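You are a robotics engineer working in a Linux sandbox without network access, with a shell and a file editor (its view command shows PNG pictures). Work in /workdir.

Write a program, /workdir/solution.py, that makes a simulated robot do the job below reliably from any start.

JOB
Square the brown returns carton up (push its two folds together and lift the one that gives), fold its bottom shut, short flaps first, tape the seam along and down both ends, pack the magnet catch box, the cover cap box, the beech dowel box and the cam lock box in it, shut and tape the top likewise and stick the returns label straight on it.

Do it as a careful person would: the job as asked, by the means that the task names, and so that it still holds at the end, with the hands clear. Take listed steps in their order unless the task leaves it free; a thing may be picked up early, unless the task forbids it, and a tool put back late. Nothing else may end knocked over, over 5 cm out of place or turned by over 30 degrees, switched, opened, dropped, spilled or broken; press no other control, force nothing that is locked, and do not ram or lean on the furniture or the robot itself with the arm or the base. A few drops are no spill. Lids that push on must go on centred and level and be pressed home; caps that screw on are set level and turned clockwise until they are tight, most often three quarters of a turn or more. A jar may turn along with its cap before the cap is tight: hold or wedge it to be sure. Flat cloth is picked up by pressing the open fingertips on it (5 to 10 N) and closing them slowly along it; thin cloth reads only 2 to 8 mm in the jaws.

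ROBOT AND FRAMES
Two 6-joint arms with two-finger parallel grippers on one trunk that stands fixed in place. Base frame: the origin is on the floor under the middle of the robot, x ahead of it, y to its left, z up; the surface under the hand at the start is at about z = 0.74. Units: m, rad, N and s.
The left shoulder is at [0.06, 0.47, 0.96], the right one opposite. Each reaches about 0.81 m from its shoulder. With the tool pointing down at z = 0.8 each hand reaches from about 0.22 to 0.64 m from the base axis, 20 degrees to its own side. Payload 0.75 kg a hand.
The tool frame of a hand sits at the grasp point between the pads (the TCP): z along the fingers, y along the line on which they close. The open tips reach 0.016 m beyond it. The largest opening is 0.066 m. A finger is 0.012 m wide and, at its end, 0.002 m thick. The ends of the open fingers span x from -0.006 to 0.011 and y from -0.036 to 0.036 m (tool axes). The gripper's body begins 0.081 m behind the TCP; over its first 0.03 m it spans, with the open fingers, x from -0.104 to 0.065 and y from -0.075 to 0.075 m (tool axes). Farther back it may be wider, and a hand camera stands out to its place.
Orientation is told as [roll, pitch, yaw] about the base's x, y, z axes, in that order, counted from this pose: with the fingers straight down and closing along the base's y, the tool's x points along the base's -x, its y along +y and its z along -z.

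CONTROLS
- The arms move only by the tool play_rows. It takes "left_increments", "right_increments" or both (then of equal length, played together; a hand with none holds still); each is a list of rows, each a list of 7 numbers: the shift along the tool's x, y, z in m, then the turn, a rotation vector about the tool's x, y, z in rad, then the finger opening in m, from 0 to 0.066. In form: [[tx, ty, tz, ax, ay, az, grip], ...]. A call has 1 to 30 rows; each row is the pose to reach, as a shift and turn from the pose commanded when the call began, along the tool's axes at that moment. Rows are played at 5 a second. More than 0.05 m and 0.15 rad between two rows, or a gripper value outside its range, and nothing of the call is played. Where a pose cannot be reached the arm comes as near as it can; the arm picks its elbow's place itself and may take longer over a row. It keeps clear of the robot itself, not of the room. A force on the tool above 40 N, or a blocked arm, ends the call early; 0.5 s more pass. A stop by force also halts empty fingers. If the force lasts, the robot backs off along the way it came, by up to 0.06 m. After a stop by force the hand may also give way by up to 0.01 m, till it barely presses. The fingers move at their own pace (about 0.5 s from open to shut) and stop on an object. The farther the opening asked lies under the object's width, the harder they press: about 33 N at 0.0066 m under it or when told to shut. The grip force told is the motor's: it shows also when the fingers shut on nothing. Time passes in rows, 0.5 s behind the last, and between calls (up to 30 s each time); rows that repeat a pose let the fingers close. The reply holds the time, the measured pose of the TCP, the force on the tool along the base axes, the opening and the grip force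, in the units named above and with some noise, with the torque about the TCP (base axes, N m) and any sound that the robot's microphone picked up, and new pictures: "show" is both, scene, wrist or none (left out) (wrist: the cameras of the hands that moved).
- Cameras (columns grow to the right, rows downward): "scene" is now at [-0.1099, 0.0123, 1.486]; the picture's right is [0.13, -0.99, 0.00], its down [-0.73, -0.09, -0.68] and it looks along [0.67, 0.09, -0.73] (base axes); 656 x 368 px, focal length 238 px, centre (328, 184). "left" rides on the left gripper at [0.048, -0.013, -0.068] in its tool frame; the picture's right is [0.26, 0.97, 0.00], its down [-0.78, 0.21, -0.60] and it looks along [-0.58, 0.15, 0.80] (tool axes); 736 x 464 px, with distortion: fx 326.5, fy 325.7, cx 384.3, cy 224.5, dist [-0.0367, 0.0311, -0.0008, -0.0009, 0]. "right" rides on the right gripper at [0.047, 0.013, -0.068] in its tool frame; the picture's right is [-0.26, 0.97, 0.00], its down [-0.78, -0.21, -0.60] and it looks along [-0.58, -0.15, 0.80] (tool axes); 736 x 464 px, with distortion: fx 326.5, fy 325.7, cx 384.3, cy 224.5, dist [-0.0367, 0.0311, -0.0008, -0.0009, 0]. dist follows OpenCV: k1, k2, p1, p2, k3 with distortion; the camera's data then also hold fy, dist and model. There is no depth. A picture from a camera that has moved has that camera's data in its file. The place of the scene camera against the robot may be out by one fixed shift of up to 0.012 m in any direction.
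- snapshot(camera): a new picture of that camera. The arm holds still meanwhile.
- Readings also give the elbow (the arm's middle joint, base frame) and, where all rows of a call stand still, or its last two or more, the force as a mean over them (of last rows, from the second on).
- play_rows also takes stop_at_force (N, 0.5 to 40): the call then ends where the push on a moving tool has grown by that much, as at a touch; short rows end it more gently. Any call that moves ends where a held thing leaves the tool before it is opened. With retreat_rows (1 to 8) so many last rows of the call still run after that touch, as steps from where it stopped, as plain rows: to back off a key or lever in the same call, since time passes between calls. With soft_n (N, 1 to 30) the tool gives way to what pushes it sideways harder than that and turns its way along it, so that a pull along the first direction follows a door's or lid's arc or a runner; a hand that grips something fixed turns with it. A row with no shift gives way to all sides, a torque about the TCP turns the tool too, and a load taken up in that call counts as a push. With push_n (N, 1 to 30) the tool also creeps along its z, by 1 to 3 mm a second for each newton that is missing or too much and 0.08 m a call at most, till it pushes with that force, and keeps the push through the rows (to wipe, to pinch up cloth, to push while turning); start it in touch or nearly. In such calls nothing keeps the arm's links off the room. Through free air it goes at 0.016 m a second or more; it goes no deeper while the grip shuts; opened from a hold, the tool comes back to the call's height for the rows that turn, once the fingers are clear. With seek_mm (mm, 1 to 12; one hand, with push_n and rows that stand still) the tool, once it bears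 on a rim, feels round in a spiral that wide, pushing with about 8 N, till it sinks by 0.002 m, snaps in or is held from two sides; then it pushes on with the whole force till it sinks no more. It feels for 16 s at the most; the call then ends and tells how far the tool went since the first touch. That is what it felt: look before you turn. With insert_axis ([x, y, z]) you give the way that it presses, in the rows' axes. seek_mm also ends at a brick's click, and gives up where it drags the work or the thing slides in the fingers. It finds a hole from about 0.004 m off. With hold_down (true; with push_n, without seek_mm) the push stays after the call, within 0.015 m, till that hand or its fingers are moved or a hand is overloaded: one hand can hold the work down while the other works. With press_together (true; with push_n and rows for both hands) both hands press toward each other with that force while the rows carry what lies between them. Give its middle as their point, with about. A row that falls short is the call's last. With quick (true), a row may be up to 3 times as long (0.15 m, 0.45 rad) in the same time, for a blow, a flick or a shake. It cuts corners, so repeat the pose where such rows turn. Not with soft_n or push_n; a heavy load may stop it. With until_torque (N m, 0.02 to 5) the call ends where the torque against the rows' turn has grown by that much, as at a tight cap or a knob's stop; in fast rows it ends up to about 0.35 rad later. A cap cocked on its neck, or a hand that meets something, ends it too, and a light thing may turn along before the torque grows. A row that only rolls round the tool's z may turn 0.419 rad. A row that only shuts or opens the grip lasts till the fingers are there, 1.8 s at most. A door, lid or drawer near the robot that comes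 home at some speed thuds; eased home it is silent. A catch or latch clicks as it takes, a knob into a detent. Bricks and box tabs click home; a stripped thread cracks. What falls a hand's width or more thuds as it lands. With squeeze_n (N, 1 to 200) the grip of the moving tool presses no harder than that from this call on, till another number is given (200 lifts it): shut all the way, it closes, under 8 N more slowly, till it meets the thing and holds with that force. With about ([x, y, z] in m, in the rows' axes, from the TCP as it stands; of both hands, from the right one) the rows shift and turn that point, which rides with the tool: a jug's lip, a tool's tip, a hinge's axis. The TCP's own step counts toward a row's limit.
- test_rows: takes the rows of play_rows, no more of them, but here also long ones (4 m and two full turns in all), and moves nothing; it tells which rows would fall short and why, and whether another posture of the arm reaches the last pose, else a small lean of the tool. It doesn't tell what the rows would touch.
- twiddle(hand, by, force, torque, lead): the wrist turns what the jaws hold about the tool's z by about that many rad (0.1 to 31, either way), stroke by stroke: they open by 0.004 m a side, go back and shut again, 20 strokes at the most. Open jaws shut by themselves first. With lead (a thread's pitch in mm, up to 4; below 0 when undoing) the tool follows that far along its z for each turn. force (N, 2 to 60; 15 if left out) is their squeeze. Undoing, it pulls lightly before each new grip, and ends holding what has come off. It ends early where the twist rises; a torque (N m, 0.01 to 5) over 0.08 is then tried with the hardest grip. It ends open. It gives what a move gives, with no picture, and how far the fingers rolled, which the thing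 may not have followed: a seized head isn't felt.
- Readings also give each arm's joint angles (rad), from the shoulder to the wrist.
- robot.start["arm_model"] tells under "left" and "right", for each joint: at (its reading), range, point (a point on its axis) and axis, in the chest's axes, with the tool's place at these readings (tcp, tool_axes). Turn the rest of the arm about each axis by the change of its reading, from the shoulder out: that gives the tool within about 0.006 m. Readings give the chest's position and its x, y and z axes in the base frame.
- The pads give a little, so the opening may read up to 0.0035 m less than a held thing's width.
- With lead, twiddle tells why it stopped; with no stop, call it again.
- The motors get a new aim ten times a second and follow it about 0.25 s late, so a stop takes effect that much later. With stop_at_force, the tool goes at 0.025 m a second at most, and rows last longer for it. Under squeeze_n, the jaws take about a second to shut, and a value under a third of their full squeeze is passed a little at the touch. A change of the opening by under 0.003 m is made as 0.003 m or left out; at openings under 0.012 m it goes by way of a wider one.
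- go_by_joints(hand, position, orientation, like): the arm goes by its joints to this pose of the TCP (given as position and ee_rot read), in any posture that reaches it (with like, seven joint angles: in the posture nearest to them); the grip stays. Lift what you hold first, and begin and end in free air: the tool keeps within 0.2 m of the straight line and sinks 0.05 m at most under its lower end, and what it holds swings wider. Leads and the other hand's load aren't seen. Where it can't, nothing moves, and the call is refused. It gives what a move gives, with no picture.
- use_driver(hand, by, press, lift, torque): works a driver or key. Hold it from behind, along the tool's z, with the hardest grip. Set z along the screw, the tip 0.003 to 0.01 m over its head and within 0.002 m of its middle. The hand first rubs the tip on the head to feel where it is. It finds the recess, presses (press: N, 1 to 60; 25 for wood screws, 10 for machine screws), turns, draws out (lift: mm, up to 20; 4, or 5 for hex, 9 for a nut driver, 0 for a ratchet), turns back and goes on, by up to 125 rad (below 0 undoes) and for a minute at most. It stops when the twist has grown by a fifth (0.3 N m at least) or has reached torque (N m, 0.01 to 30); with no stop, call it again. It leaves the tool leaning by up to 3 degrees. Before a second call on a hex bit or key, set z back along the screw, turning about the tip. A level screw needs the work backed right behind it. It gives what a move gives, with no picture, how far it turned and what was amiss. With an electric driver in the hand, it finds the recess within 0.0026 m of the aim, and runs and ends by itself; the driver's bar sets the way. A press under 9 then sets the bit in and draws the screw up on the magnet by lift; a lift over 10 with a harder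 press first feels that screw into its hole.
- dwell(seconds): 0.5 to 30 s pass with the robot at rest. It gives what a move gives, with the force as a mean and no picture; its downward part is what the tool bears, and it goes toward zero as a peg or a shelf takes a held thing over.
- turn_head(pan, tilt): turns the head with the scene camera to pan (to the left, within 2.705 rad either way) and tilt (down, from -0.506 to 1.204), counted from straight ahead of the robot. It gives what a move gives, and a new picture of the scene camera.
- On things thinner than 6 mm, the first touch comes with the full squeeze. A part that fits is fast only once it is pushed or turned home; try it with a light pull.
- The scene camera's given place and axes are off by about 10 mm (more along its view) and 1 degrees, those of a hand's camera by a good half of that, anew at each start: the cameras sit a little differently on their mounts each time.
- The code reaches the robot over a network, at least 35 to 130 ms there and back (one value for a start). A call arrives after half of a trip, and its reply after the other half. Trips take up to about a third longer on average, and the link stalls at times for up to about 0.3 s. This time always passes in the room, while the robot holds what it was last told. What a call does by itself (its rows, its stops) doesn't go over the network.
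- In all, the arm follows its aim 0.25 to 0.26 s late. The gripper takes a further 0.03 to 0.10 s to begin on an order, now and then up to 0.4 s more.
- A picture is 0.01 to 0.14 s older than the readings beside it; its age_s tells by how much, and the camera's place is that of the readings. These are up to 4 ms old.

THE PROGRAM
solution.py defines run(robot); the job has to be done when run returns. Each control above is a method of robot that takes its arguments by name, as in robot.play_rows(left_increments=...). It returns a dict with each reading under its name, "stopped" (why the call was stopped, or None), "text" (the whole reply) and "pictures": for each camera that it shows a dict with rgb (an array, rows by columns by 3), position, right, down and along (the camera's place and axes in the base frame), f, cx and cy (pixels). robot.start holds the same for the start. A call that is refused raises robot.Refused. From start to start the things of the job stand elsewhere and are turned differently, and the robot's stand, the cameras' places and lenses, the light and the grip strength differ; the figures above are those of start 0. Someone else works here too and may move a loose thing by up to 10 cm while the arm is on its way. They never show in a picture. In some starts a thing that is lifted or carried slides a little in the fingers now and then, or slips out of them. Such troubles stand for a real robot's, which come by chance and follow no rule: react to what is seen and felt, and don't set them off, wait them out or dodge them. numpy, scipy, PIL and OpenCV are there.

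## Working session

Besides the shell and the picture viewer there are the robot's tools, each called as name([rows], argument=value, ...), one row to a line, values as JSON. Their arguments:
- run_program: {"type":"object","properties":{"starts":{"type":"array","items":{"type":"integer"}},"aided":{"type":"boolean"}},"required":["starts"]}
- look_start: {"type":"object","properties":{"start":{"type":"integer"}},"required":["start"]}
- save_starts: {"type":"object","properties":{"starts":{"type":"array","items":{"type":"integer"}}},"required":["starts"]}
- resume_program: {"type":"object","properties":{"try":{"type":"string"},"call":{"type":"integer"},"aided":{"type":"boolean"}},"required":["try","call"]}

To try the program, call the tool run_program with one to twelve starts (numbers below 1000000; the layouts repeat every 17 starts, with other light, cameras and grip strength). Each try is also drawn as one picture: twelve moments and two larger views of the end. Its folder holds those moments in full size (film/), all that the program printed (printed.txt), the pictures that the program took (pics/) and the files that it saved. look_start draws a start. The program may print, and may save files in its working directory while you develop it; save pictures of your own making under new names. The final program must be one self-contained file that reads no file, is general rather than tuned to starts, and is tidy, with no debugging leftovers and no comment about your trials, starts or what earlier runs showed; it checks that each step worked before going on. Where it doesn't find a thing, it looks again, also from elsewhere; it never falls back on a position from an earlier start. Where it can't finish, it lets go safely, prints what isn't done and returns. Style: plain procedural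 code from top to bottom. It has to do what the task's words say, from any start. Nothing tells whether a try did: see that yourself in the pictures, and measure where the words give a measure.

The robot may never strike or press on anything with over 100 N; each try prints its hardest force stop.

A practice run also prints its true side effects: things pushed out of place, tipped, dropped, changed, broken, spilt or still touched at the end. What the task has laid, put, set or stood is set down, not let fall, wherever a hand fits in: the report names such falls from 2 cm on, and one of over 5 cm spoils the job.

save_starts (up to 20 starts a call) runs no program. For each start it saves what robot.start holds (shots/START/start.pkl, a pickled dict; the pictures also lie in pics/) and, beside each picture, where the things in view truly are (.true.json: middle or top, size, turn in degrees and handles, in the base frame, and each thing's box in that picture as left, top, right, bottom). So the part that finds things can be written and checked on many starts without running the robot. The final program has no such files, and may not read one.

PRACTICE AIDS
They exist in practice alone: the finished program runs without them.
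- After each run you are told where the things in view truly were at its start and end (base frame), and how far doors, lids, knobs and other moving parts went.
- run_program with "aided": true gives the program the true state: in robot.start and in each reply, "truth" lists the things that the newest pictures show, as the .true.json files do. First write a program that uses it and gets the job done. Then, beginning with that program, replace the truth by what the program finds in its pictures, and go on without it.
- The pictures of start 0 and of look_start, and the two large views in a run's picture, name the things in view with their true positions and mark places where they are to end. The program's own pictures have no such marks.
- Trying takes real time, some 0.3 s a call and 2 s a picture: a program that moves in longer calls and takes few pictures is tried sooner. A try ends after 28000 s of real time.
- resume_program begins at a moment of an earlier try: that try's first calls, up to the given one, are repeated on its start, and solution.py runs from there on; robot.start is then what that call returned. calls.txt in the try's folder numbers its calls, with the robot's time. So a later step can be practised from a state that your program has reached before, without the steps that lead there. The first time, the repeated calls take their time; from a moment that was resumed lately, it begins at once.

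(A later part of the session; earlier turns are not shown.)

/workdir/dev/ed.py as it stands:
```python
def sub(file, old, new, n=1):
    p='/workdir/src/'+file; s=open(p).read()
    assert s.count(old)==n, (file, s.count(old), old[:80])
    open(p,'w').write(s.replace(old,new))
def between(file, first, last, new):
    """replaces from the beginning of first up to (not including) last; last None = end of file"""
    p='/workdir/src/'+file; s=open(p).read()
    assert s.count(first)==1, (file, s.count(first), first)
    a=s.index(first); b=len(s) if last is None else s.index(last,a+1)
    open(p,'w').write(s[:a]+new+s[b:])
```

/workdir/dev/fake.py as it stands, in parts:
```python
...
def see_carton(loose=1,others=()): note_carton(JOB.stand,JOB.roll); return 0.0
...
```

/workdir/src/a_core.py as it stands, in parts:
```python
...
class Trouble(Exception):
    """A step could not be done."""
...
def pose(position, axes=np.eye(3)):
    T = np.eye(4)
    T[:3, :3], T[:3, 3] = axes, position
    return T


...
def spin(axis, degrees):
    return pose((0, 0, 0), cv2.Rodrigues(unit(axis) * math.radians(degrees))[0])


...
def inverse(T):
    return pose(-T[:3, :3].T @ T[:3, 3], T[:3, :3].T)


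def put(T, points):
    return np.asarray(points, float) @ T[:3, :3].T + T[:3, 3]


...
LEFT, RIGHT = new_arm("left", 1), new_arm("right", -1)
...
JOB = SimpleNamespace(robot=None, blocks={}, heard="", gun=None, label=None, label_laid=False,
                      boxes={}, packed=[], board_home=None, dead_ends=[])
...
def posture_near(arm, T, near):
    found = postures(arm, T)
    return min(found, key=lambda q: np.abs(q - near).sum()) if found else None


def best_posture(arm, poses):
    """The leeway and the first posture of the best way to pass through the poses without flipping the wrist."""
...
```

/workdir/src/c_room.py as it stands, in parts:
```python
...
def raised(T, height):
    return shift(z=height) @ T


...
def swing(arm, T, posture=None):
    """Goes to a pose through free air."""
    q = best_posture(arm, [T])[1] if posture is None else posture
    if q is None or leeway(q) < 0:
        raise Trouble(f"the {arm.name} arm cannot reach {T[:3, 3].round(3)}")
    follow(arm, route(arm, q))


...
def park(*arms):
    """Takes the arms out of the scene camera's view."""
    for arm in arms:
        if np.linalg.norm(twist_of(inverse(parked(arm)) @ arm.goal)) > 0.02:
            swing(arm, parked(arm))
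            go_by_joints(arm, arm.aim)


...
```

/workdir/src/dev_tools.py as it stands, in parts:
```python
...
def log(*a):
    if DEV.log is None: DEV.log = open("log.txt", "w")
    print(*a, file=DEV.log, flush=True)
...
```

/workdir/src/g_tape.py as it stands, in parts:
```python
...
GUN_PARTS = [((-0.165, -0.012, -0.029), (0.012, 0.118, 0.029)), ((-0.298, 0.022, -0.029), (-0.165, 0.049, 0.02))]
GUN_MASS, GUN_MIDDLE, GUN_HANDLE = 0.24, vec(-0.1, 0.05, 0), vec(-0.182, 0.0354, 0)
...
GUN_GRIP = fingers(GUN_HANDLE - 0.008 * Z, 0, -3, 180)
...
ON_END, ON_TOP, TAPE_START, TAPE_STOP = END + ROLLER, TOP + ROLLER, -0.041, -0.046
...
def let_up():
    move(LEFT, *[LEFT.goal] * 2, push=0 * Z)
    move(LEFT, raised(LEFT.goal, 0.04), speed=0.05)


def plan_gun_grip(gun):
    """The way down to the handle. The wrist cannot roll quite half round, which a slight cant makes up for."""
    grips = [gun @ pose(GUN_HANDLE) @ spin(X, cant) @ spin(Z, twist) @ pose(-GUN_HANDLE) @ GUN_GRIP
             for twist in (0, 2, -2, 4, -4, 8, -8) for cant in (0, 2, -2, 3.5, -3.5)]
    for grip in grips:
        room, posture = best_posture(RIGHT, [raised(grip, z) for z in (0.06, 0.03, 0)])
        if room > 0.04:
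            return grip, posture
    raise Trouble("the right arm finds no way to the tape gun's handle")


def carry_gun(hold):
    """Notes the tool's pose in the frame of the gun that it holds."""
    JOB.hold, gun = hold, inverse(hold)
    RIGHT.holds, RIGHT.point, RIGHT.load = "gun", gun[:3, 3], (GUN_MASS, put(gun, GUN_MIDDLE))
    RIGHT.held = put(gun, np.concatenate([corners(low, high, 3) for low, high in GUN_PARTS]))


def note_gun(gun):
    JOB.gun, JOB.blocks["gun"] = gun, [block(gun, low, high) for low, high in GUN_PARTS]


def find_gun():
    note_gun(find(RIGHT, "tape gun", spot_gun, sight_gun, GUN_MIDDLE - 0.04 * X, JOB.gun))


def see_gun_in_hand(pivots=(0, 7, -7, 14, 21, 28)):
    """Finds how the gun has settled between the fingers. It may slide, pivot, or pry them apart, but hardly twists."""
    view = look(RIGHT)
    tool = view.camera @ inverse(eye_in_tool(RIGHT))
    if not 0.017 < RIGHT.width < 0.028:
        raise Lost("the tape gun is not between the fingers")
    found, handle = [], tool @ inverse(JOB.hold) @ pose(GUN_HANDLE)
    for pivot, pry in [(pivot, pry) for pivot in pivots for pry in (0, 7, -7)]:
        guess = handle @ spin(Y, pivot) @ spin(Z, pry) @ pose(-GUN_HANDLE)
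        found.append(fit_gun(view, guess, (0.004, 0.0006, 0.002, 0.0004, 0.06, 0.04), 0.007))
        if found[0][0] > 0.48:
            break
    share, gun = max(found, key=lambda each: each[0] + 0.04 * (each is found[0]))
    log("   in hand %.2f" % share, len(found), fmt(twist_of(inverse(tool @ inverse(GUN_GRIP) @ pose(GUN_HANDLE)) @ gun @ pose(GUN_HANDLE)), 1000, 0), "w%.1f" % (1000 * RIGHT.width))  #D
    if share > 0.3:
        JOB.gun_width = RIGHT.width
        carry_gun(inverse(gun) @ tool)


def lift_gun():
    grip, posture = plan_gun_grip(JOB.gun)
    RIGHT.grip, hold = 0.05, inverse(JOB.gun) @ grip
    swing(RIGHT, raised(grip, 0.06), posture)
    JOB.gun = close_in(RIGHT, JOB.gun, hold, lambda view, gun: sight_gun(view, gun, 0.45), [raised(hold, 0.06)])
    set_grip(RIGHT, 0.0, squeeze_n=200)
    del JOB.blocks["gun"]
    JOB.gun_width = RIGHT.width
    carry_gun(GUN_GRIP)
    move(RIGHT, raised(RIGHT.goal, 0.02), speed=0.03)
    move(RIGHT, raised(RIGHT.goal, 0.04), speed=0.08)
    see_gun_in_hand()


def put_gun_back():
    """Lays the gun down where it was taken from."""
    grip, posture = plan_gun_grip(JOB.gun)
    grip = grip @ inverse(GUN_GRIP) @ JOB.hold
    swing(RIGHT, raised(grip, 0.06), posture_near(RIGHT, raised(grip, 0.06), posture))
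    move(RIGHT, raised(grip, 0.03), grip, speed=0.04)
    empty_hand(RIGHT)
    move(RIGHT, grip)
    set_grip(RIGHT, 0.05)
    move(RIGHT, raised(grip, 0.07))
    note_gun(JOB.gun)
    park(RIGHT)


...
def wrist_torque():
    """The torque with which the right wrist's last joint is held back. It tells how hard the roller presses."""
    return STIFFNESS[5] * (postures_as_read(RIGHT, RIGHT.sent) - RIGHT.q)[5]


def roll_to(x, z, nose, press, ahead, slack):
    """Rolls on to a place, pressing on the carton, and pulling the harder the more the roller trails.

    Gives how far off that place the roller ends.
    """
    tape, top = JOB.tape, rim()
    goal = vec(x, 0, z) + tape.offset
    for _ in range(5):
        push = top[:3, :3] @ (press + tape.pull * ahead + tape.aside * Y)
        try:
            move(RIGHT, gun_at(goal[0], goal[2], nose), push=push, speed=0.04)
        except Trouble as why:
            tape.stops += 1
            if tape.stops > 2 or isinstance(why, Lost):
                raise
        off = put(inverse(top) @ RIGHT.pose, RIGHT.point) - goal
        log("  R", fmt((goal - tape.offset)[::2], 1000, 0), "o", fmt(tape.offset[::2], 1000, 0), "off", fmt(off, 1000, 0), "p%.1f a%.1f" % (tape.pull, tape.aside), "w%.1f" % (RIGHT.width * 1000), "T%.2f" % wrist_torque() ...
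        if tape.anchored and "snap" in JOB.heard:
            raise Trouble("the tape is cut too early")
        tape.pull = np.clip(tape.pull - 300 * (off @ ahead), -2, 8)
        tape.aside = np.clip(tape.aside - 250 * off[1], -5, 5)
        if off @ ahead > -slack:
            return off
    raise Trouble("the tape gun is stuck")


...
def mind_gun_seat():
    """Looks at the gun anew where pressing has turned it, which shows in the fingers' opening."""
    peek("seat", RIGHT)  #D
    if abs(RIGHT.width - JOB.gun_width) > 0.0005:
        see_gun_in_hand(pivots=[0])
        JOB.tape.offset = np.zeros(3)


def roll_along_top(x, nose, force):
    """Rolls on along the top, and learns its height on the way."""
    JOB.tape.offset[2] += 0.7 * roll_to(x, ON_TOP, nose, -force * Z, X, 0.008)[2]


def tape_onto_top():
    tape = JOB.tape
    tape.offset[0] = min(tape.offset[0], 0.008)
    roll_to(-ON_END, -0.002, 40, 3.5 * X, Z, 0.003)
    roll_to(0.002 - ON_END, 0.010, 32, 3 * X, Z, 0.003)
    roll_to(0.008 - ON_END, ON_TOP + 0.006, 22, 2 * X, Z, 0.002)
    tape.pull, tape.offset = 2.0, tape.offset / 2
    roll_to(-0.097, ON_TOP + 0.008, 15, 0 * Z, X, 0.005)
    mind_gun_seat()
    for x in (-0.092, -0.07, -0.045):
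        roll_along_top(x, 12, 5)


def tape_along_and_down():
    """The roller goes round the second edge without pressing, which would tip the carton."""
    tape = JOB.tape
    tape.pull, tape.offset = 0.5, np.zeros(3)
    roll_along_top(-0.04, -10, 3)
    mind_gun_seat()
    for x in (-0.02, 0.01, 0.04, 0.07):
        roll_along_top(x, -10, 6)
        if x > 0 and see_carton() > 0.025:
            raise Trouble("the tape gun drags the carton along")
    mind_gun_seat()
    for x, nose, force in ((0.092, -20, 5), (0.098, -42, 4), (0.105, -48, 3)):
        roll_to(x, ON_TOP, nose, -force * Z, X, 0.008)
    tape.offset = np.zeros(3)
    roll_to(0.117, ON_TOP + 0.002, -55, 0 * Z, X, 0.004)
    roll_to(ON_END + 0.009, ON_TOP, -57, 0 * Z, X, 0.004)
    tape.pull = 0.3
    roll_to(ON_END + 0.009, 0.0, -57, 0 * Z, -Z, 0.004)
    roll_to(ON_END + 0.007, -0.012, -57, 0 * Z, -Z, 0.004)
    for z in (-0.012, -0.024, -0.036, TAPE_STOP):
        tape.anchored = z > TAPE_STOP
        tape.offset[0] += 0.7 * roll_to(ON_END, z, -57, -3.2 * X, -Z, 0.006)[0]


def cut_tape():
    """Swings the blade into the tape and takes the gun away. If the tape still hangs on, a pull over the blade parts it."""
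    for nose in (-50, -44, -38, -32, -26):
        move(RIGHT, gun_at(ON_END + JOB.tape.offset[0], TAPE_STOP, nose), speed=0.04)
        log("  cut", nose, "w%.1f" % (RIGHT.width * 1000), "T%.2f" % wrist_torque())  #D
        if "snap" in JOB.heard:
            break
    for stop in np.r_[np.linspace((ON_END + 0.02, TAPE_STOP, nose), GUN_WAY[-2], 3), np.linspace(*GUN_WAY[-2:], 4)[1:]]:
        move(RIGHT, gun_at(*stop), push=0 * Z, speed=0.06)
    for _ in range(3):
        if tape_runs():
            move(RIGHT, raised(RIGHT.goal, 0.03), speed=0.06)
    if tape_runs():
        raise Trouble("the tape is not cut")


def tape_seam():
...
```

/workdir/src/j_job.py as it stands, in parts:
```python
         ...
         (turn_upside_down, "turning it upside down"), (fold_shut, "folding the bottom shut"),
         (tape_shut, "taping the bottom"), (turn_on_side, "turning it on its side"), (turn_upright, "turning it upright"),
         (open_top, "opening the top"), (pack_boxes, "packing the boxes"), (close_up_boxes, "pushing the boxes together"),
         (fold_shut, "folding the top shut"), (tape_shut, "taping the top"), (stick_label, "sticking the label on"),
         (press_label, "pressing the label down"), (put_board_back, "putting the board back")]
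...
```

```bash
cd /workdir && cat > dev/e1.py <<'E'
exec(open('/workdir/dev/ed.py').read())
f='g_tape.py'
between(f,'def tape_onto_top():','def tape_along_and_down','''def tape_onto_top():
    """Rolls round the first edge, rising until the wrist feels that the roller is clear of it, and comes down on the seam."""
    tape = JOB.tape
    tape.offset[0] += roll_to(-ON_END, -0.002, 40, 3.5 * X, Z, 0.003)[0] - 0.003
    roll_to(0.002 - ON_END, 0.010, 32, 3 * X, Z, 0.003)
    roll_to(0.008 - ON_END, ON_TOP + 0.006, 22, 2 * X, Z, 0.002)
    tape.pull = 1.0
    for _ in range(5):
        roll_to(-0.1, ON_TOP + 0.008, 15, 0 * Z, X, 1.0)
        if wrist_torque() < 0.2:
            break
        tape.offset[2] += 0.005
    tape.pull = 2.0
    roll_to(-0.097, ON_TOP + 0.008, 15, 0 * Z, X, 0.005)
    mind_gun_seat()
    for x in (-0.094, -0.072, -0.05):
        roll_along_top(x, 12, 5)


''')
sub(f,'''        JOB.tape.offset = np.zeros(3)


def roll_along''','''        JOB.tape.offset[2] = 0.0


def roll_along''')
sub(f,'''        if tape.anchored and "snap" in JOB.heard:
            raise Trouble("the tape is cut too early")
''','''        if tape.anchored and "snap" in JOB.heard:
            raise Trouble("the tape is cut too early")
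        if RIGHT.width > 0.026:
            break
''')
between(f,'def plan_gun_grip(gun):','def carry_gun','''def plan_gun_grip(gun, hold=GUN_GRIP):
    """The way down to the handle. The wrist cannot roll quite half round, which a slight cant makes up for."""
    grips = [gun @ pose(GUN_HANDLE) @ spin(X, cant) @ spin(Z, twist) @ pose(-GUN_HANDLE) @ hold
             for twist in (0, 2, -2, 4, -4, 8, -8, 14, -14) for cant in (0, 2, -2, 3.5, -3.5)]
    for grip in grips:
        room, posture = best_posture(RIGHT, [raised(grip, z) for z in (0.06, 0.03, 0)])
        if room > 0.04:
            return grip, posture
    raise Trouble("the right arm finds no way to the tape gun's place")


''')
sub(f,'''    grip, posture = plan_gun_grip(JOB.gun)
    grip = grip @ inverse(GUN_GRIP) @ JOB.hold
    swing(RIGHT, raised(grip, 0.06), posture_near(RIGHT, raised(grip, 0.06), posture))
''','''    see_gun_in_hand()
    grip, posture = plan_gun_grip(JOB.gun, JOB.hold)
    swing(RIGHT, raised(grip, 0.06), posture)
''')
E
python3 dev/e1.py; grep -h "in hand" runs/08[23]_start*/log.txt | awk '{print $3, $4}' | sort | awk '{k=sprintf("%.1f",$1); n[k" "($2>1?"multi":"one")]++} END{for(k in n) print k, n[k]}' | sort | tr '\n' ';'; grep -h "in hand" runs/08[23]_start*/log.txt | awk '$3<0.42' | head -20; grep -n "put_gun_back" -B3 -A3 src/j_job.py | head -20
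```

```text
0.2 multi 1;0.3 multi 2;0.4 multi 4;0.5 multi 19;0.5 one 31;0.6 multi 2;0.6 one 56;0.7 multi 1;0.7 one 50;0.8 multi 1;   in hand 0.35 18 [3 -0 2 9 661 -5] w21.6
   in hand 0.21 18 [6 -3 3 11 873 46] w21.6
   in hand 0.34 18 [9 2 -3 20 872 -11] w21.7
227-    for arm in ARMS:
228-        with suppress(Trouble):
229-            move(arm, raised(arm.goal @ shift(z=-0.02), 0.01), raised(arm.goal @ shift(z=-0.04), 0.05), speed=0.05)
230:    for arm, put_back in ((LEFT, put_box_back), (RIGHT, put_gun_back)):
231-        try:
232-            if arm.holds not in (None, "label"):
233-                put_back()
```

```bash
cd /workdir && grep -l "LOST" runs/08[0-3]_start*/log.txt | while read f; do awk -v F=$f '/^== /{s=$2} /LOST/{print F, s}' $f; done | cut -c6-50 | tr '\n' ';'; echo; grep -n "JOB = " -A6 src/a_core.py | cut -c1-170; grep -n "def apart" -A4 src/*.py; grep -n "def find(" -A32 src/d_find.py | cut -d- -f2- | cut -c1-150
```

```text
080_start3/log.txt pack_boxes;082_start110/log.txt pack_boxes;082_start111/log.txt pack_boxes;
125:JOB = SimpleNamespace(robot=None, blocks={}, heard="", gun=None, label=None, label_laid=False,
126-                      boxes={}, packed=[], board_home=None, dead_ends=[])
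127-
128-
129-def chain(arm, q):
130-    """A point on each joint's axis, the axes, and the tool's pose as the motors would read it at joint angles q."""
131-    R, p = np.eye(3), arm.shoulder
src/h_pack.py:124:def apart(A, B):
src/h_pack.py-125-    return np.linalg.norm((A - B)[:2, 3])
src/h_pack.py-126-
src/h_pack.py-127-
src/h_pack.py-128-def in_carton(box):
144:def find(arm, what, spot_in, sight_in, middle, last=None):
    """Finds a thing exactly with a hand camera: where the scene camera suggests, where it last was, or anywhere."""
    for attempt in range(3):
        places = [put(rough, middle) for rough in spot_in(look(), (0.42, 0.0), 0.75) + [last] if rough is not None]
        for place in places + [vec(0.45, aside * arm.side, TABLE) for aside in (0.25, 0.55)] * (attempt > 0):
            view = look_at(arm, place, 0.3 + 0.04 * attempt, attempt)
            for rough in spot_in(view, place[:2], 0.25) if view else []:
                thing = sight_in(view, rough)
                if thing is not None:
                    return thing
        park(arm)
    raise Trouble(f"the {what} is not to be seen")


def close_in(arm, thing, hold, sight, stops):
    """Takes the hand to its hold on a thing by way of stops, at each of which it finds the thing anew.

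    The hold and the stops are given in the thing's frame. Gives the thing's pose.
    """
    for stop in stops:
        move(arm, thing @ stop, speed=0.08)
        thing = sight(look(arm), thing)
        if thing is None:
            raise Lost("a thing is no longer where it was seen")
    move(arm, thing @ stops[-1], thing @ hold, speed=0.05)
    settle(arm)
    return thing


def empty_hand(arm):
    arm.holds, arm.point, arm.load, arm.held = None, np.zeros(3), NO_LOAD, np.zeros((0, 3))
```

```bash
cd /workdir && cat src/e_fold.py | sed -n 1,383p
```

```text
# ---------------------------------------------------------------- the carton

# A stand is a frame on the table under the carton's middle, with x along its length, toward the left hand.
LENGTH, WIDTH, CARD, FLAP = 0.21, 0.15, 0.004, 0.076
LONG_WALL, SHORT_WALL = 0.101, 0.094
END, TOP = LENGTH / 2 + CARD, CARD / 2
UPRIGHT, LYING, UPSIDE_DOWN = 0, 90, 180


def middle_height(roll, skew=0.0):
    """The height of the carton's middle as it rests on the table, rolled about its length from upright."""
    up, across = math.cos(math.radians(roll)), abs(math.sin(math.radians(roll)))
    return across * (WIDTH / 2 * math.cos(math.radians(skew)) + CARD) + abs(up) * (LONG_WALL / 2 + (CARD / 2 if up > 0 else FLAP))


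def carton_at(stand, roll, lift=0.0, skew=0.0):
    return stand @ shift(z=middle_height(roll, skew) + lift) @ spin(X, roll)


def carton_blocks(frame, skew, flaps):
    """The walls and flaps about the carton's middle.

    flaps has a row of angles for the top and one for the bottom: the two long flaps, then the two short ones.
    """
    blocks = []
    for wall, side in enumerate((-1, 1, -1, 1)):
        if wall < 2:
            face, span, height = spin(Z, -skew) @ shift(y=side * WIDTH / 2) @ spin(Z, skew + 90 * side), LENGTH, LONG_WALL
        else:
            face, span, height = shift(side * LENGTH / 2) @ spin(Z, 90 - 90 * side - skew), WIDTH, SHORT_WALL
        blocks.append(block(frame @ face, (0, -span / 2, -height / 2), (CARD, span / 2, height / 2)))
        for end, angle in zip((0, 180), flaps[:, wall]):
            hinge = frame @ face @ spin(X, end) @ shift(CARD / 2, 0, height / 2) @ spin(Y, -angle)
            blocks.append(block(hinge, (-CARD / 2, 0.002 - span / 2, 0), (CARD / 2, span / 2 - 0.002, FLAP)))
    return blocks


def carton_points(roll):
    """Points on the edges of the walls and flaps, in the frame of the stand."""
    blocks = carton_blocks(carton_at(np.eye(4), roll, skew=JOB.skew), JOB.skew, JOB.flaps)
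    return block_edges(blocks, 0.012)(blocks)[0]


def note_carton(stand, roll):
    """Notes where the carton stands, with a block for its body and one for what sticks out on either side."""
    JOB.stand, JOB.roll, points = stand, roll % 360, carton_points(roll)
    side = np.sign(points[:, 1]) * (np.abs(points[:, 1]) > WIDTH / 2 + 0.014)
    JOB.blocks["carton"] = [bounds(stand, points[side == each]) for each in set(side)]


def upper_flaps():
    """The angles of the flaps that are uppermost; writing to them changes what is known of the carton."""
    return JOB.flaps[int(JOB.roll == UPSIDE_DOWN)]


def spot_carton(view, roll, skew):
    """The stand, to a centimetre, near the known one at which the carton's outline best parts card from the rest."""
    vote, best = np.clip(4 * (hue(view) - 0.6), -1, 1), (-math.inf, None)
    moves = corners((-0.14, -0.14, 0), (0.14, 0.14, 0), 29)[::29]
    for turn in range(-48, 49, 8):
        stand = JOB.stand @ spin(Z, turn)
        blocks = carton_blocks(carton_at(stand, roll, skew=skew), skew, JOB.flaps)
        points, ahead = block_edges(blocks, 0.012)(blocks)
        sides = silhouette_sides(view, points, ahead, blocks, [])
        normals = (normals_at(project(view, points), project(view, ahead)) * sides[:, None])[sides != 0]
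        pixels = project(view, points[sides != 0] + moves[:, None])
        score = np.nan_to_num(sample(vote, pixels - 3 * normals) - sample(vote, pixels + 3 * normals)).mean(axis=1)
        score -= 0.5 * np.linalg.norm(moves, axis=1) + 0.002 * abs(turn)
        best = max(best, (score.max(), pose(moves[score.argmax()]) @ stand), key=lambda each: each[0])
    return best[1]


def sight_carton(view, roll, skew, loose):
    """Fits the carton. Gives the share of its outline that fits, and its stand, roll, skew and flaps."""
    def unpack(x):
        return stand @ shift(x[0], x[1]) @ spin(Z, x[2]), roll, skew + x[3], JOB.flaps + x[4:].reshape(2, 4)

    def blocks_at(x):
        moved, _, skewed, flaps = unpack(x)
        return carton_blocks(carton_at(moved, roll, skew=skewed), skewed, flaps)

    stand, play = spot_carton(view, roll, skew), np.full((2, 4), 0.5)
    play[int(roll == UPSIDE_DOWN)] = loose
    edges, hiding = block_edges(blocks_at(np.zeros(12)), 0.006), robot_blocks()
    sizes = np.r_[0.02, 0.02, 10, 2 + 6 * (roll == LYING), play.ravel()]
    x, share = fit_outline(view, warmth(view), lambda x: edges(blocks_at(x)), sizes, (8, 6, 4, 2.5, 2), 10,
                           lambda x: silhouette_sides(view, *edges(blocks_at(x)), blocks_at(x), hiding))
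    compare_carton(*unpack(x), share)  #D
    return share, *unpack(x)


def see_carton(loose=1.0, others=()):
    """Finds the carton anew, and its upper flaps within about so many degrees. Gives how far it had moved.

    Where it does not look as expected, the other pairs of roll and skew are tried as well.
    """
    for _ in range(3):
        view = look()
        found = [sight_carton(view, JOB.roll, JOB.skew, loose)]
        found += [sight_carton(view, *other, loose) for other in others if found[0][0] < 0.85]
        share, stand, roll, skew, flaps = max(found, key=lambda each: each[0] + 0.06 * (each is found[0]))
        if share > 0.55:
            moved = np.abs(put(stand, (END * X, -END * X)) - put(JOB.stand, (END * X, -END * X))).max()
            JOB.skew, JOB.flaps = skew, flaps
            note_carton(stand, roll)
            return moved
        take(JOB.robot.dwell(seconds=1.0))
    raise Trouble("the carton is not to be seen as it should stand")


def check_carton_stayed():
    if see_carton() > 0.008:
        raise Lost("the carton has been moved")


def both(plans, part, squeeze=0.0, along=X, speed=0.08):
    """Takes both hands through a part of their plans, pressing toward each other."""
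    glide(*((arm, plan[part], -squeeze * arm.side * along) for arm, plan in zip(ARMS, plans)), speed=speed)


def together(found, room=1.0):
    """The merit, the plans and the first postures of what was found for each arm."""
    return min(room, *(each[0] for each in found)), [each[1] for each in found], [each[2] for each in found]


def take_places(planned, grips, what):
    """Brings both hands to the beginnings of their plans."""
    score, plans, starts = planned
    log("   places", what, round(score, 2))  #D
    if score <= 0:
        raise Trouble(f"the arms find no way to {what}")
    for arm, plan, posture, grip in zip(ARMS, plans, starts, grips):
        arm.grip = grip
        swing(arm, plan[0], posture)
    return plans


# ---------------------------------------------------------------- squaring up

FLAT_POINTS = outline(rectangle((-0.127, -0.255), (0.127, 0.105), 0.005), 0.012)[0]
FOLD_GRIPS = (OPEN, 0.045)

# By how much the right fold is lifted, step by step, and how hard the folds are pushed together.
BREAKING = [(0, 10), (0.008, 14), (0.012, 16), (0.015, 18), (0.015, 18), (0.01, 20), (0.01, 22), (0, 24), (0, 26), (0, 28)]

# The opening angle, the tilt, the two hands' leans, the part of the way to the goal, and the squeeze.
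SQUARING = [(22, 0, 25, 22, 0, 16), (35, 0.5, 25, 22, 0.05, 11), (60, 1, 30, 22, 0.55, 6), (85, 1, 42, 22, 1, 4),
            (105, 15, 50, 34, 1, 3), (137, 42, 60, 58, 1, 3.5), (105, 12, 50, 32, 1, 1.5), (90, 0, 44, 24, 1, 0)]


def see_flat(near=None):
    """The flat carton's pose as the scene camera sees it, near a pose or anywhere; None where it does not lie flat."""
    view = look()
    flat = spot_flat_carton(view) if near is None else near
    sight = None if flat is None else sight_flat_carton(view, flat, 8)
    if sight:
        def moved(x):
            return flat @ nudge((x[0], x[1], 0, 0, 0, x[2]))

        def misfit(x):
            return sight[1] @ twist_of(inverse(moved(x) @ sight[0]) @ view.camera)

        x = solve(misfit, vec(0.1, 0.1, 0.5), 15.0, rounds=2)[0]
        log("    flat", fmt(moved(x)[:2, 3], 1, 3), "%.1f" % yaw_of(moved(x)), "misfit %.1f" % np.linalg.norm(misfit(x)), "ERR", fmt((moved(x) - true_flat())[:2, 3], 1000) if true_carton()[0] is not None else "")  #D
        return moved(x) if np.linalg.norm(misfit(x)) < 15 else None


def check_flat_stayed(flat):
    seen = see_flat(flat)
    if seen is None or np.abs(put(seen, FLAT_POINTS) - put(flat, FLAT_POINTS)).max() > 0.006:
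        raise Lost("the carton has been moved")


def front_corner(point, heading, lean):
    """The leaning fingers' pose with the leading corners of their tips at a point."""
    return fingers(point, heading, lean) @ shift(x=0.003)


def astride(point, lean):
    """The right hand's pose with its outer fingertip at a point, and the inner one over the carton."""
    return fingers(point, 90, lean, 90) @ shift(y=FOLD_GRIPS[1] / 2)


def at_fold(arm, flat, gap, height):
    """The arm's fingertips beside the flat carton's fold on its side, at a height over the table."""
    if arm is LEFT:
        return flat @ front_corner((0, LENGTH / 2 + gap, 0.006 + height), -90, 23)
    return flat @ astride((0, -LENGTH / 2 - WIDTH - gap, 0.0025 + height), 22)


def fold_grips(flat, angle, tilt, left_lean, right_lean):
    """Both hands' poses at the folds, with the carton opened to an angle and tilted up on its lower right edge."""
    edge = vec(0, -LENGTH / 2, CARD)
    left = edge + LENGTH * spin(X, tilt)[:3, 1] + 0.0035 * Z
    right = edge - WIDTH * spin(X, tilt - angle)[:3, 1] + 0.0015 * Z
    return flat @ front_corner(left, -90, left_lean), flat @ astride(right, right_lean)


def plan_at_folds(ways):
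    """The merit of a way for each hand, for the fingers as well as for the arms."""
    room = min(distance(np.concatenate([put(T, finger_points(grip)) for T in way]), things("carton"))
               for way, grip in zip(ways, FOLD_GRIPS))
    return together([best_plan(arm, [way], obstacles("carton")) for arm, way in zip(ARMS, ways)], room / 0.015)


def plan_breaking(flat):
    return plan_at_folds([[at_fold(arm, flat, *stop) for stop in ((0.012, 0.08), (0.009, 0.03), (0.006, 0.003))] for arm in ARMS])


def plan_opening(flat, goal):
    return plan_at_folds(list(zip(*(fold_grips(blend(flat, goal, key[4]), *key[:4]) for key in SQUARING))))


def dragging_way(start, goal, stance):
    way = [blend(start, goal, part) @ stance for part in (0, 0.33, 0.67, 1)]
    return [raised(way[0], 0.05), *way, raised(way[-1], 0.06)]


def drag(arms, plans, force):
    """Sets the fingertips flat on a thing, and draws it over the table."""
    glide(*((arm, [raised(plan[1], 0.005)]) for arm, plan in zip(arms, plans)), speed=0.05)
    settle(*arms)
    feel(*((arm, -0.0015 * Z) for arm in arms))
    ways = [[raised(T, (arm.goal - plan[1])[2, 3]) for T in plan[1:]] for arm, plan in zip(arms, plans)]
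    glide(*((arm, [way[0]] * 2, -force * Z) for arm, way in zip(arms, ways)))
    glide(*((arm, way[1:-1]) for arm, way in zip(arms, ways)), speed=0.04)
    glide(*((arm, [way[-2], way[-2]], 0 * Z) for arm, way in zip(arms, ways)))
    glide(*((arm, way[-1:]) for arm, way in zip(arms, ways)))
    park(*arms)


def plan_dragging(flat, goal):
    spots = {"left": [(-0.01, 0.06, 0.01), (-0.07, 0.06, 0.01), (-0.09, 0.08, 0.01)],
             "right": [(-0.01, -0.18, 0.015), (-0.06, -0.21, 0.015), (0.03, -0.12, 0.015)]}
    return together([best_plan(arm, [dragging_way(flat, goal, fingers(spot, -heading * arm.side, 4))
                                     for spot in spots[arm.name] for heading in (60, 90, 30)], obstacles("carton"), 0.4)
                     for arm in ARMS])


def drag_flat(flat, goal):
    plans = take_places(plan_dragging(flat, goal), (0.04, 0.04), "draw the flat carton clear")
    check_flat_stayed(flat)
    drag(ARMS, plans, 7)


def between_tips(poses):
    """From the right hand's outer fingertip to the left hand's fingertips."""
    return put(poses[0], TIP * Z) - put(poses[1], (0, -FOLD_GRIPS[1] / 2, TIP))


def break_open(flat):
    """Pushes the flat carton's two folds together and lifts the right one, until it gives. Gives the carton's pose.

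    The left fingertips stand on the table. The right one pushes level with the crease: any lower, the card locks.
    """
    plans, inward = take_places(plan_breaking(flat), FOLD_GRIPS, "get at the carton's folds"), flat[:3, 1]
    check_flat_stayed(flat)
    both(plans, slice(1, None), speed=0.06)
    settle(LEFT, RIGHT)
    feel((LEFT, -0.0015 * Z), (RIGHT, -0.0015 * Z))
    log("   TOUCH", fmt([(arm.goal - at_fold(arm, flat, 0, 0))[2, 3] for arm in ARMS], 1000))  #D
    glide((LEFT, [LEFT.goal] * 2, -5 * Z), (RIGHT, [raised(RIGHT.goal, 0.0015)] * 2))
    feel((RIGHT, 0.003 * inward))
    log("   LOW %.1f" % (1000 * np.linalg.norm(between_tips((LEFT.pose, RIGHT.pose)))), fmt(miss(LEFT), 1000), fmt(miss(RIGHT), 1000))  #D
    move(RIGHT, pose(-0.005 * inward) @ RIGHT.goal, pose(0.0065 * Z - 0.005 * inward) @ RIGHT.goal)
    settle(RIGHT, within=0.0007)
    log("   UP", fmt(miss(RIGHT), 1000))  #D
    feel((RIGHT, 0.002 * inward))
    span, low = np.linalg.norm(between_tips((LEFT.pose, RIGHT.pose))), RIGHT.goal
    log("   SPAN %.1f" % (1000 * span), fmt(miss(LEFT), 1000), fmt(miss(RIGHT), 1000)); peek("c", RIGHT)  #D
    for lift, squeeze in BREAKING:
        along = unit(between_tips((LEFT.pose, RIGHT.pose)))
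        give_way(RIGHT, along)
        lifted = pose(lift * unit(Z - along * along[2])) @ RIGHT.goal
        glide((LEFT, [LEFT.goal] * 3, -6 * Z - squeeze * along),
              (RIGHT, [blend(RIGHT.goal, lifted, part) for part in (0.33, 0.67, 1)], squeeze * along))
        across = between_tips((LEFT.pose, RIGHT.pose))
        shrunk, height = span - np.linalg.norm(across), -across[2]
        log("   B", squeeze, "h %.0f" % (1000 * height), "shrunk %.1f" % (1000 * shrunk), fmt(miss(LEFT), 1000), fmt(miss(RIGHT), 1000), "F", fmt(LEFT.force, 1, 0), fmt(RIGHT.force, 1, 0), "w%.1f" % (1000 * RIGHT.width)); peek("b")  #D
        if shrunk > 0.015 and height < 0.03:
            raise Trouble("the fingers slip off the carton's folds")
        if shrunk > 0.009 and height > 0.04:
            return flat @ shift(y=(LEFT.pose - at_fold(LEFT, flat, 0, 0))[:3, 3] @ inward)
    glide((LEFT, [LEFT.goal], -5 * Z - 8 * inward), (RIGHT, [low], 8 * inward), speed=0.04)
    raise Trouble("the carton does not open")


def open_past_square(flat, goal, keys):
    """Takes the folds through the keys, well past square, so that the carton springs back square."""
    for before, after in zip(keys, keys[1:]):
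        grips = [fold_grips(blend(flat, goal, key[4]), *key[:4]) for key in np.linspace(before, after, 5)[1:]]
        both(list(zip(*grips)), slice(None), after[5], unit(between_tips(grips[-1])), 0.06)
        log("   A", after[0], fmt(miss(LEFT), 1000), fmt(miss(RIGHT), 1000), "F", fmt(LEFT.force, 1, 0), fmt(RIGHT.force, 1, 0), "w%.1f" % (1000 * RIGHT.width)); peek("phi%d" % after[0])  #D
        if after[0] > 130:
            take(JOB.robot.dwell(seconds=5))
    away = [shift(*(0.02 * arm.side * goal[:3, 1] + 0.01 * Z)) @ arm.goal for arm in ARMS]
    both([[T] for T in away], slice(None), speed=0.05)
    glide((LEFT, [shift(y=0.03, z=0.15) @ away[0]]), (RIGHT, [raised(away[1], 0.06)]), speed=0.2)
    JOB.skew = -1.5
    note_carton(goal @ spin(Z, 90), LYING)


# ---------------------------------------------------------------- moving the carton

def clasp(arm, spot, bearing, twirl):
    """The open fingertips flat on the short wall at the arm's end, the hand tilted a little toward a bearing."""
    return (pose(arm.side * END * X + spot) @ spin(X, bearing) @ spin(Z, 90 + 90 * arm.side) @ shift(-0.0007)
            @ fingers((0, 0, 0), 0, 83, twirl))


def cage(arm, diagonal, roll, lean, twirl):
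    """The open fingers astride an upright corner at the arm's end."""
    upright = spin(X, -roll) @ spin(Z, 90 - 90 * arm.side)
    corner = upright @ shift(END, diagonal * (WIDTH / 2 + CARD), 0.025) @ spin(Z, 45 * diagonal)
    return corner @ fingers((0.006 * math.cos(math.radians(lean)) - OPEN / 2, 0, 0), 180, lean, twirl)


def plan_carrying(way, grips, outward, leeway_out):
    """Plans for both hands to come in along the outward line, take the carton through a list of poses, and leave."""
    found = []
    for arm in ARMS:
        out, options = pose(arm.side * leeway_out * outward), []
        for grip in grips(arm):
            options.append([way[0] @ out @ grip, *(carton @ grip for carton in way), way[-1] @ out @ grip,
                            raised(way[-1] @ out @ grip, 0.01)])
        found.append(best_plan(arm, options, obstacles("carton")))
    room = room_for(put(inverse(carton_at(np.eye(4), UPRIGHT)), carton_points(UPRIGHT)), way[2:])
    return together(found, room)


def plan_turn(start, first_roll, goal, last_roll):
    """A turn about the carton's length by a quarter or not at all, held between the hands by its short walls."""
    way = [carton_at(blend(start, goal, part), first_roll + (last_roll - first_roll) * part, 0.015)
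           for part in np.linspace(0, 1, 9)]
    way = [carton_at(start, first_roll), *way, carton_at(goal, last_roll, 0.003)]
    up = sum(spin(X, -roll)[:3, 2] for roll in {first_roll, last_roll})
    spot = up * (0, 0.033, 0.036 if up[2] > 0 else 0.005)
    return plan_carrying(way, lambda arm: [clasp(arm, spot, offset - (first_roll + last_roll) / 2, twirl)
                                           for offset in (45, -45, 30, -30) for twirl in (0, 180)], X, 0.022)


def plan_slide(start, goal, roll):
    """A slide on the table, with the hands astride opposite corners. Flaps that stand up need them to lean well.

    On its side the carton has no upright corners, and is carried instead.
    """
    if roll % 180:
        return plan_turn(start, roll, goal, roll)
    way = [carton_at(blend(start, goal, part), roll) for part in np.linspace(0, 1, 7)]
    leans = (55, 47, 40, 62) + (32, 25) * int(JOB.flaps[int(roll == UPSIDE_DOWN)].min() > 80)
    return max((plan_carrying(way, lambda arm: [cage(arm, diagonal, roll, lean, 0) for lean in leans],
                              spin(X, -roll)[:3, :3] @ unit((1, diagonal, 0)), 0.025) for diagonal in (-1, 1)),
               key=lambda each: each[0])


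def carry(planned, squeeze, what):
    plans = take_places(planned, (OPEN, OPEN), what)
    check_carton_stayed()
    first, last = (unit(plans[0][k][:3, 3] - plans[0][k + step][:3, 3]) for k, step in ((0, 1), (-2, -1)))
    both(plans, slice(1, 2), speed=0.04)
    both([[plan[1]] * 3 for plan in plans], slice(None), squeeze, first)
    both(plans, slice(2, -3), squeeze, last)
    both(plans, slice(-3, -2), squeeze, last, 0.03)
    both([[plan[-3]] * 3 for plan in plans], slice(None))
    both(plans, slice(-2, None), speed=0.06)


def turn_carton(stand, roll):
    before = JOB.roll
    carry(plan_turn(JOB.stand, before, stand, roll), 8, "turn the carton")
    note_carton(stand, roll)
    park(LEFT, RIGHT)
    see_carton(others=[(before, JOB.skew)])
    if JOB.roll == before:
        raise Trouble("the carton has not turned over")


def slide_carton(stand):
    carry(plan_slide(JOB.stand, stand, JOB.roll), 8 if JOB.roll % 180 else 4, "slide the carton")
    note_carton(stand, JOB.roll)
    park(LEFT, RIGHT)
    see_carton()
```

```bash
cd /workdir && cat > dev/e1.py <<'E'
exec(open('/workdir/dev/ed.py').read())
f='g_tape.py'
sub(f,'pivots=(0, 7, -7, 14, 21, 28)','pivots=(0, 7, -7, 14, 21, 29, 38, 48)')
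sub(f,'''    """Lays the gun down where it was taken from."""
    see_gun_in_hand()
    grip, posture = plan_gun_grip(JOB.gun, JOB.hold)''','''    see_gun_in_hand()
    grip, posture = plan_gun_grip(JOB.gun_home, JOB.hold)''')
sub(f,'''    note_gun(JOB.gun)
    park(RIGHT)
''','''    note_gun(JOB.gun_home)
    park(RIGHT)
''')
sub(f,'''    cut_tape()
    let_up()
    park(LEFT)
    put_gun_back()
    see_carton()
''','''    cut_tape()
    let_up()


def tidy_gun():
    """Lays the gun down, or takes it up first if it has got out of place."""
    park(LEFT)
    if not RIGHT.holds:
        find_gun()
        if np.abs(put(JOB.gun, GUN_PARTS[1]) - put(JOB.gun_home, GUN_PARTS[1])).max() > 0.025:
            lift_gun()
    if RIGHT.holds:
        put_gun_back()
    park(RIGHT)
    see_carton()
''')
f='j_job.py'
sub(f,'''    find_gun()
    park(RIGHT)
''','''    find_gun()
    JOB.gun_home = JOB.gun
    park(RIGHT)
''')
sub(f,'''(tape_shut, "taping the bottom"), (turn_on_side''','''(tape_shut, "taping the bottom"), (tidy_gun, "laying the tape gun down"),
         (turn_on_side''')
sub(f,'''(tape_shut, "taping the top"), (stick_label''','''(tape_shut, "taping the top"), (tidy_gun, "putting the tape gun back"),
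         (stick_label''')
E
python3 dev/e1.py
cat > dev/sl <<'E'
#!/bin/bash
# dev/sl RUN START STEP [n]: the step's log without pose lines
awk -v N=$3 '/^== /{on=($2==N)} on' runs/$1_start$2/log.txt | grep -v "^    [0-9]* [lr] p" | grep -v "^  v[0-9]" | cut -c1-${5:-130} | head -${4:-30}
E
chmod +x dev/sl; dev/sl 083 110 make_room 8; dev/sl 083 110 square_up 60 | grep -E "PLACE|carton r|flat|places"; dev/sl 083 110 turn_upside_down 9; echo; dev/sl 083 112 square_up 60 | grep -E "PLACE|carton r|TROUBLE| A 1"; dev/sl 083 112 turn_upside_down 12;  dev/sl 083 112 fold_shut 14
```

```text
== make_room call 69 t=137 real 140
    board 0.93 [0.378 0.176] -45 [0.369, 0.17, 0.744] -44.0
   PLACE pack the carton -inf aside 0.50
   board drag [24 66 0] 1.0
    board 0.89 [0.374 0.176] -45 [0.369, 0.17, 0.744] -44.0
    board 0.90 [0.394 0.224] -45 [0.388, 0.221, 0.744] -45.0
    board fit 0.89 [0.389 0.226 0.754] -45
    box [-0.9 0.1 3.6 -4.1 12.5 42.4] 1.00
flat score 0.73
    flat [0.404 -0.126] -5.6 misfit 1.0 ERR [3.3 3.2]
   PLACE open the carton 0.50 (0.376 -0.100 102)
   places get at the carton's folds 0.83
    flat [0.404 -0.126] -5.7 misfit 1.2 ERR [3.3 3.4]
    carton r90 (0.436 -0.154 99.6) skew -0.0 flaps [0 -0 0 -1] share 0.84 ERR [6.6 2.3] -0.3 skew 0.3
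    carton r90 (0.436 -0.154 99.6) skew -0.1 flaps [0 -0 0 -1] share 0.83 ERR [6.6 2.3] -0.3 skew 0.3
    carton r90 (0.432 -0.130 99.6) skew -31.9 flaps [0 0 0 -0] share 0.36 ERR [2.6 26.2] -0.4 skew 0.3
    carton r90 (0.447 -0.214 99.9) skew -59.3 flaps [0 0 0 -0] share 0.35 ERR [17.2 -57.9] -0.1 skew 0.3
== turn_upside_down call 176 t=278 real 330
   ready turn the carton -0.06
   PLACE turn the carton 0.50 (0.385 -0.080 100)
   PLACE slide the carton -inf 
   TROUBLE there is no room to slide the carton
    carton r90 (0.436 -0.154 99.2) skew -0.1 flaps [0 -1 2 -3] share 0.86 ERR [6.6 2.0] -0.8 skew 0.3
   ready turn the carton -0.06
   PLACE turn the carton 0.50 (0.385 -0.080 100)
   PLACE slide the carton -inf 

   PLACE get at the carton's folds 0.22 aside 0.50
   TROUBLE the left arm finds no way to move the board
   PLACE get at the carton's folds 0.22 (0.477 0.097 13)
   PLACE open the carton 0.03 (0.398 0.006 108)
   A 105 [0.9 -1.6 0.5] [-1.5 1.4 3.0] F [6 -4 -8] [8 4 0] w45.1
   A 137 [-0.1 2.7 -4.9] [2.2 -3.1 2.1] F [-3 9 -7] [3 -6 6] w45.1
   A 105 [1.1 -0.7 3.2] [-1.7 2.1 1.4] F [-2 0 3] [-8 -6 2] w44.9
    carton r90 (0.403 0.005 107.5) skew -1.5 flaps [0 -1 0 0] share 0.83 ERR [1.6 3.8] -0.1 skew -1.1
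    carton r90 (0.403 0.005 107.5) skew -1.6 flaps [0 -1 0 0] share 0.83 ERR [1.6 3.8] -0.1 skew -1.1
    carton r90 (0.403 0.005 107.5) skew -1.6 flaps [0 -1 0 0] share 0.83 ERR [1.7 3.8] -0.1 skew -1.1
    carton r90 (0.421 -0.054 107.4) skew -62.9 flaps [0 0 0 -0] share 0.35 ERR [19.8 -55.0] -0.1 skew -1.1
== turn_upside_down call 164 t=256 real 314
   ready turn the carton 0.39
   PLACE turn the carton 0.40 (0.385 0.000 107)
   places turn the carton 0.4
    route 2 -0.006 [0.1  0.02]
    route 2 -0.003 [0.1   0.013]
    carton r90 (0.403 0.005 107.4) skew -1.5 flaps [0 -1 0 0] share 0.84 ERR [1.6 3.7] -0.2 skew -1.1
    route 2 0.0 [0.019 0.1  ]
    route 2 -0.003 [0.018 0.1  ]
    carton r180 (0.395 0.003 107.1) skew -0.5 flaps [-0 -1 -1 -0] share 0.72 ERR [2.6 3.8] -0.7 skew -0.9
    carton r90 (0.440 0.017 106.1) skew 0.3 flaps [0 -1 0 2] share 0.51 ERR [47.8 17.5] -1.7 skew -0.9
== fold_shut call 178 t=306 real 375
   ready shut the carton -inf
   PLACE shut the carton 0.50 (0.380 -0.050 135)
   places slide the carton 1.0
    route 2 0.0 [0.1   0.016]
    route 2 0.0 [0.1   0.016]
    carton r180 (0.395 0.004 107.2) skew -0.6 flaps [-0 -1 -2 -1] share 0.64 ERR [2.5 4.5] -0.6 skew -0.9
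    route 2 0.0 [0.016 0.1  ]
    carton r180 (0.380 -0.046 135.1) skew -6.1 flaps [0 -1 -1 -0] share 0.68 ERR [2.5 2.7] 0.3 skew -6.9
   ready shut the carton 0.99
   places fold the short flaps 1.0
    carton r180 (0.379 -0.046 134.7) skew -6.6 flaps [1 -0 -1 -0] share 0.54 ERR [2.1 3.2] -0.1 skew -6.9
    carton r180 (0.379 -0.046 134.7) skew -6.6 flaps [1 -0 -1 -0] share 0.54 ERR [2.0 3.2] -0.1 skew -6.9
    carton r180 (0.379 -0.046 134.4) skew -6.8 flaps [1 -1 -2 -1] share 0.53 ERR [1.9 3.3] -0.4 skew -6.9
```

```bash
cd /workdir && awk '/^== /{on=($2=="fold_shut")} on' runs/083_start112/log.txt | sed -n 4,32p | cut -c1-125 | sed 's/ q\[.*//; s/ r\[[^]]*\]//; s/ z\[[^]]*\]//' | grep -v route;  awk '/^== /{on=($2=="square_up")} on' runs/083_start110/log.txt | tail -28 | grep -v "carton r" | cut -c1-125 | sed 's/ q\[.*//; s/ r\[[^]]*\]//; s/ z\[[^]]*\]//'
```

```text
   places slide the carton 1.0
    179 l p[0.437 0.128 0.893] e[0.1 1.4 1.1] f[2 -1 3] w66.0
    180 r p[0.353 -0.120 0.891] e[-0.6 -0.3 -0.1] f[-4 -4 2] w66.0
  v054s_fold_shut t=316 K[0.392 -0.001 0.866] x[-0.31 0.95 0.00] phi=89.1 
    carton r180 (0.395 0.004 107.2) skew -0.6 flaps [-0 -1 -2 -1] share 0.64 ERR [2.5 4.5] -0.6 skew -0.9
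    182 l p[0.426 0.105 0.891] e[1.1 0.7 -0.6] f[11 -5 -3] w66.0
    182 r p[0.365 -0.098 0.892] e[-0.4 -0.2 0.2] f[-4 -6 1] w66.0
    183 l p[0.421 0.101 0.891] e[-3.8 -3.7 -0.5] f[10 -4 -3] w66.0
    183 r p[0.366 -0.096 0.894] e[1.0 2.1 2.6] f[-4 -6 1] w66.0
    184 l p[0.369 0.062 0.892] e[-1.0 -2.0 0.1] f[8 -4 -4] w66.0
    184 r p[0.394 -0.143 0.893] e[-1.4 3.2 1.8] f[-6 -1 0] w66.0
    185 l p[0.357 0.051 0.891] e[-2.0 -2.3 -0.1] f[7 -6 -4] w66.0
    185 r p[0.399 -0.151 0.893] e[-1.9 2.5 1.1] f[-7 -3 1] w66.0
    186 l p[0.357 0.052 0.890] e[-1.8 -1.3 -1.2] f[6 -5 -4] w66.0
    186 r p[0.402 -0.153 0.893] e[0.6 0.5 1.6] f[-5 -2 1] w66.0
    187 l p[0.359 0.078 0.902] e[0.5 -0.6 0.4] f[2 -2 -5] w66.0
    187 r p[0.402 -0.180 0.901] e[0.6 -1.1 -0.4] f[-1 0 -5] w66.0
    188 l p[0.269 0.421 1.058] e[-0.6 0.5 -2.3] f[5 -2 4] w66.0
    190 r p[0.269 -0.420 1.059] e[-0.7 -0.1 -0.9] f[5 0 3] w66.0
  v055s_fold_shut t=335 K[0.377 -0.049 0.866] x[-0.70 0.71 -0.00] phi=83.1 
    carton r180 (0.380 -0.046 135.1) skew -6.1 flaps [0 -1 -1 -0] share 0.68 ERR [2.5 2.7] 0.3 skew -6.9
   ready shut the carton 0.99
   places fold the short flaps 1.0
    193 l p[0.287 0.049 0.965] e[0.8 1.1 1.4] f[-4 8 -0] w0.0
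    194 r p[0.473 -0.141 0.964] e[-1.0 -0.9 1.0] f[-13 -8 -4] w0.0
  v056s_fold_shut t=343 K[0.377 -0.049 0.866] x[-0.70 0.71 -0.00] phi=83.1 
  v051s_phi85 t=253 K[0.375 -0.111 0.824] x[-0.21 0.98 0.05] phi=90.2 
    161 l p[0.355 -0.002 0.799] e[0.5 -0.2 -0.3] f[4 -3 -7] w66.1
    161 r p[0.395 -0.184 0.909] e[0.9 0.2 0.5] f[2 -1 5] w45.1
   A 105 [0.5 -0.2 -0.3] [0.9 0.2 0.5] F [4 -3 -7] [2 -1 5] w45.1
  v052s_phi105 t=255 K[0.376 -0.109 0.818] x[-0.22 0.98 0.00] phi=97.2 
    163 l p[0.365 -0.045 0.881] e[0.9 3.4 -4.1] f[-2 12 -5] w66.1
    163 r p[0.395 -0.183 0.915] e[2.0 -5.3 1.0] f[2 -8 6] w45.4
   A 137 [0.9 3.4 -4.1] [2.0 -5.3 1.0] F [-2 12 -5] [2 -8 6] w45.4
  v053s_phi137 t=258 K[0.378 -0.124 0.882] x[-0.16 0.77 0.61] phi=135.0 
    166 l p[0.352 -0.001 0.792] e[-1.4 -1.7 2.9] f[-3 4 4] w66.1
    166 r p[0.391 -0.175 0.906] e[-1.7 0.6 -1.2] f[-0 -0 -4] w44.8
   A 105 [-1.4 -1.7 2.9] [-1.7 0.6 -1.2] F [-3 4 4] [-0 -0 -4] w44.8
  v054s_phi105 t=266 K[0.426 -0.135 0.816] x[-0.17 0.99 -0.00] phi=106.5 
    168 l p[0.352 0.003 0.749] e[-0.7 -1.6 3.4] f[-3 6 4] w66.1
    168 r p[0.392 -0.181 0.905] e[-1.7 0.8 -0.1] f[-3 -1 1] w44.5
   A 90 [-0.7 -1.6 3.4] [-1.7 0.8 -0.1] F [-3 6 4] [-3 -1 1] w44.5
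  v055s_phi90 t=268 K[0.426 -0.139 0.817] x[-0.17 0.99 -0.00] phi=103.5 
    170 l p[0.348 0.022 0.755] e[-0.7 -2.7 -0.2] f[3 -7 -6] w66.1
    170 r p[0.397 -0.200 0.914] e[-1.1 1.4 -1.0] f[9 5 -1] w45.1
    171 l p[0.351 0.052 0.904] e[2.7 -2.4 -1.0] f[-0 0 -3] w66.1
    171 r p[0.398 -0.204 0.972] e[0.4 -2.1 -2.5] f[-1 -0 -4] w45.1
    172 l p[0.270 0.418 1.059] e[0.5 -1.9 -1.0] f[5 -1 4] w66.1
    174 r p[0.269 -0.420 1.060] e[-0.8 0.1 0.0] f[5 3 4] w45.1
  v056s_square_up t=278 K[0.429 -0.156 0.819] x[-0.17 0.98 -0.00] phi=90.3 
```

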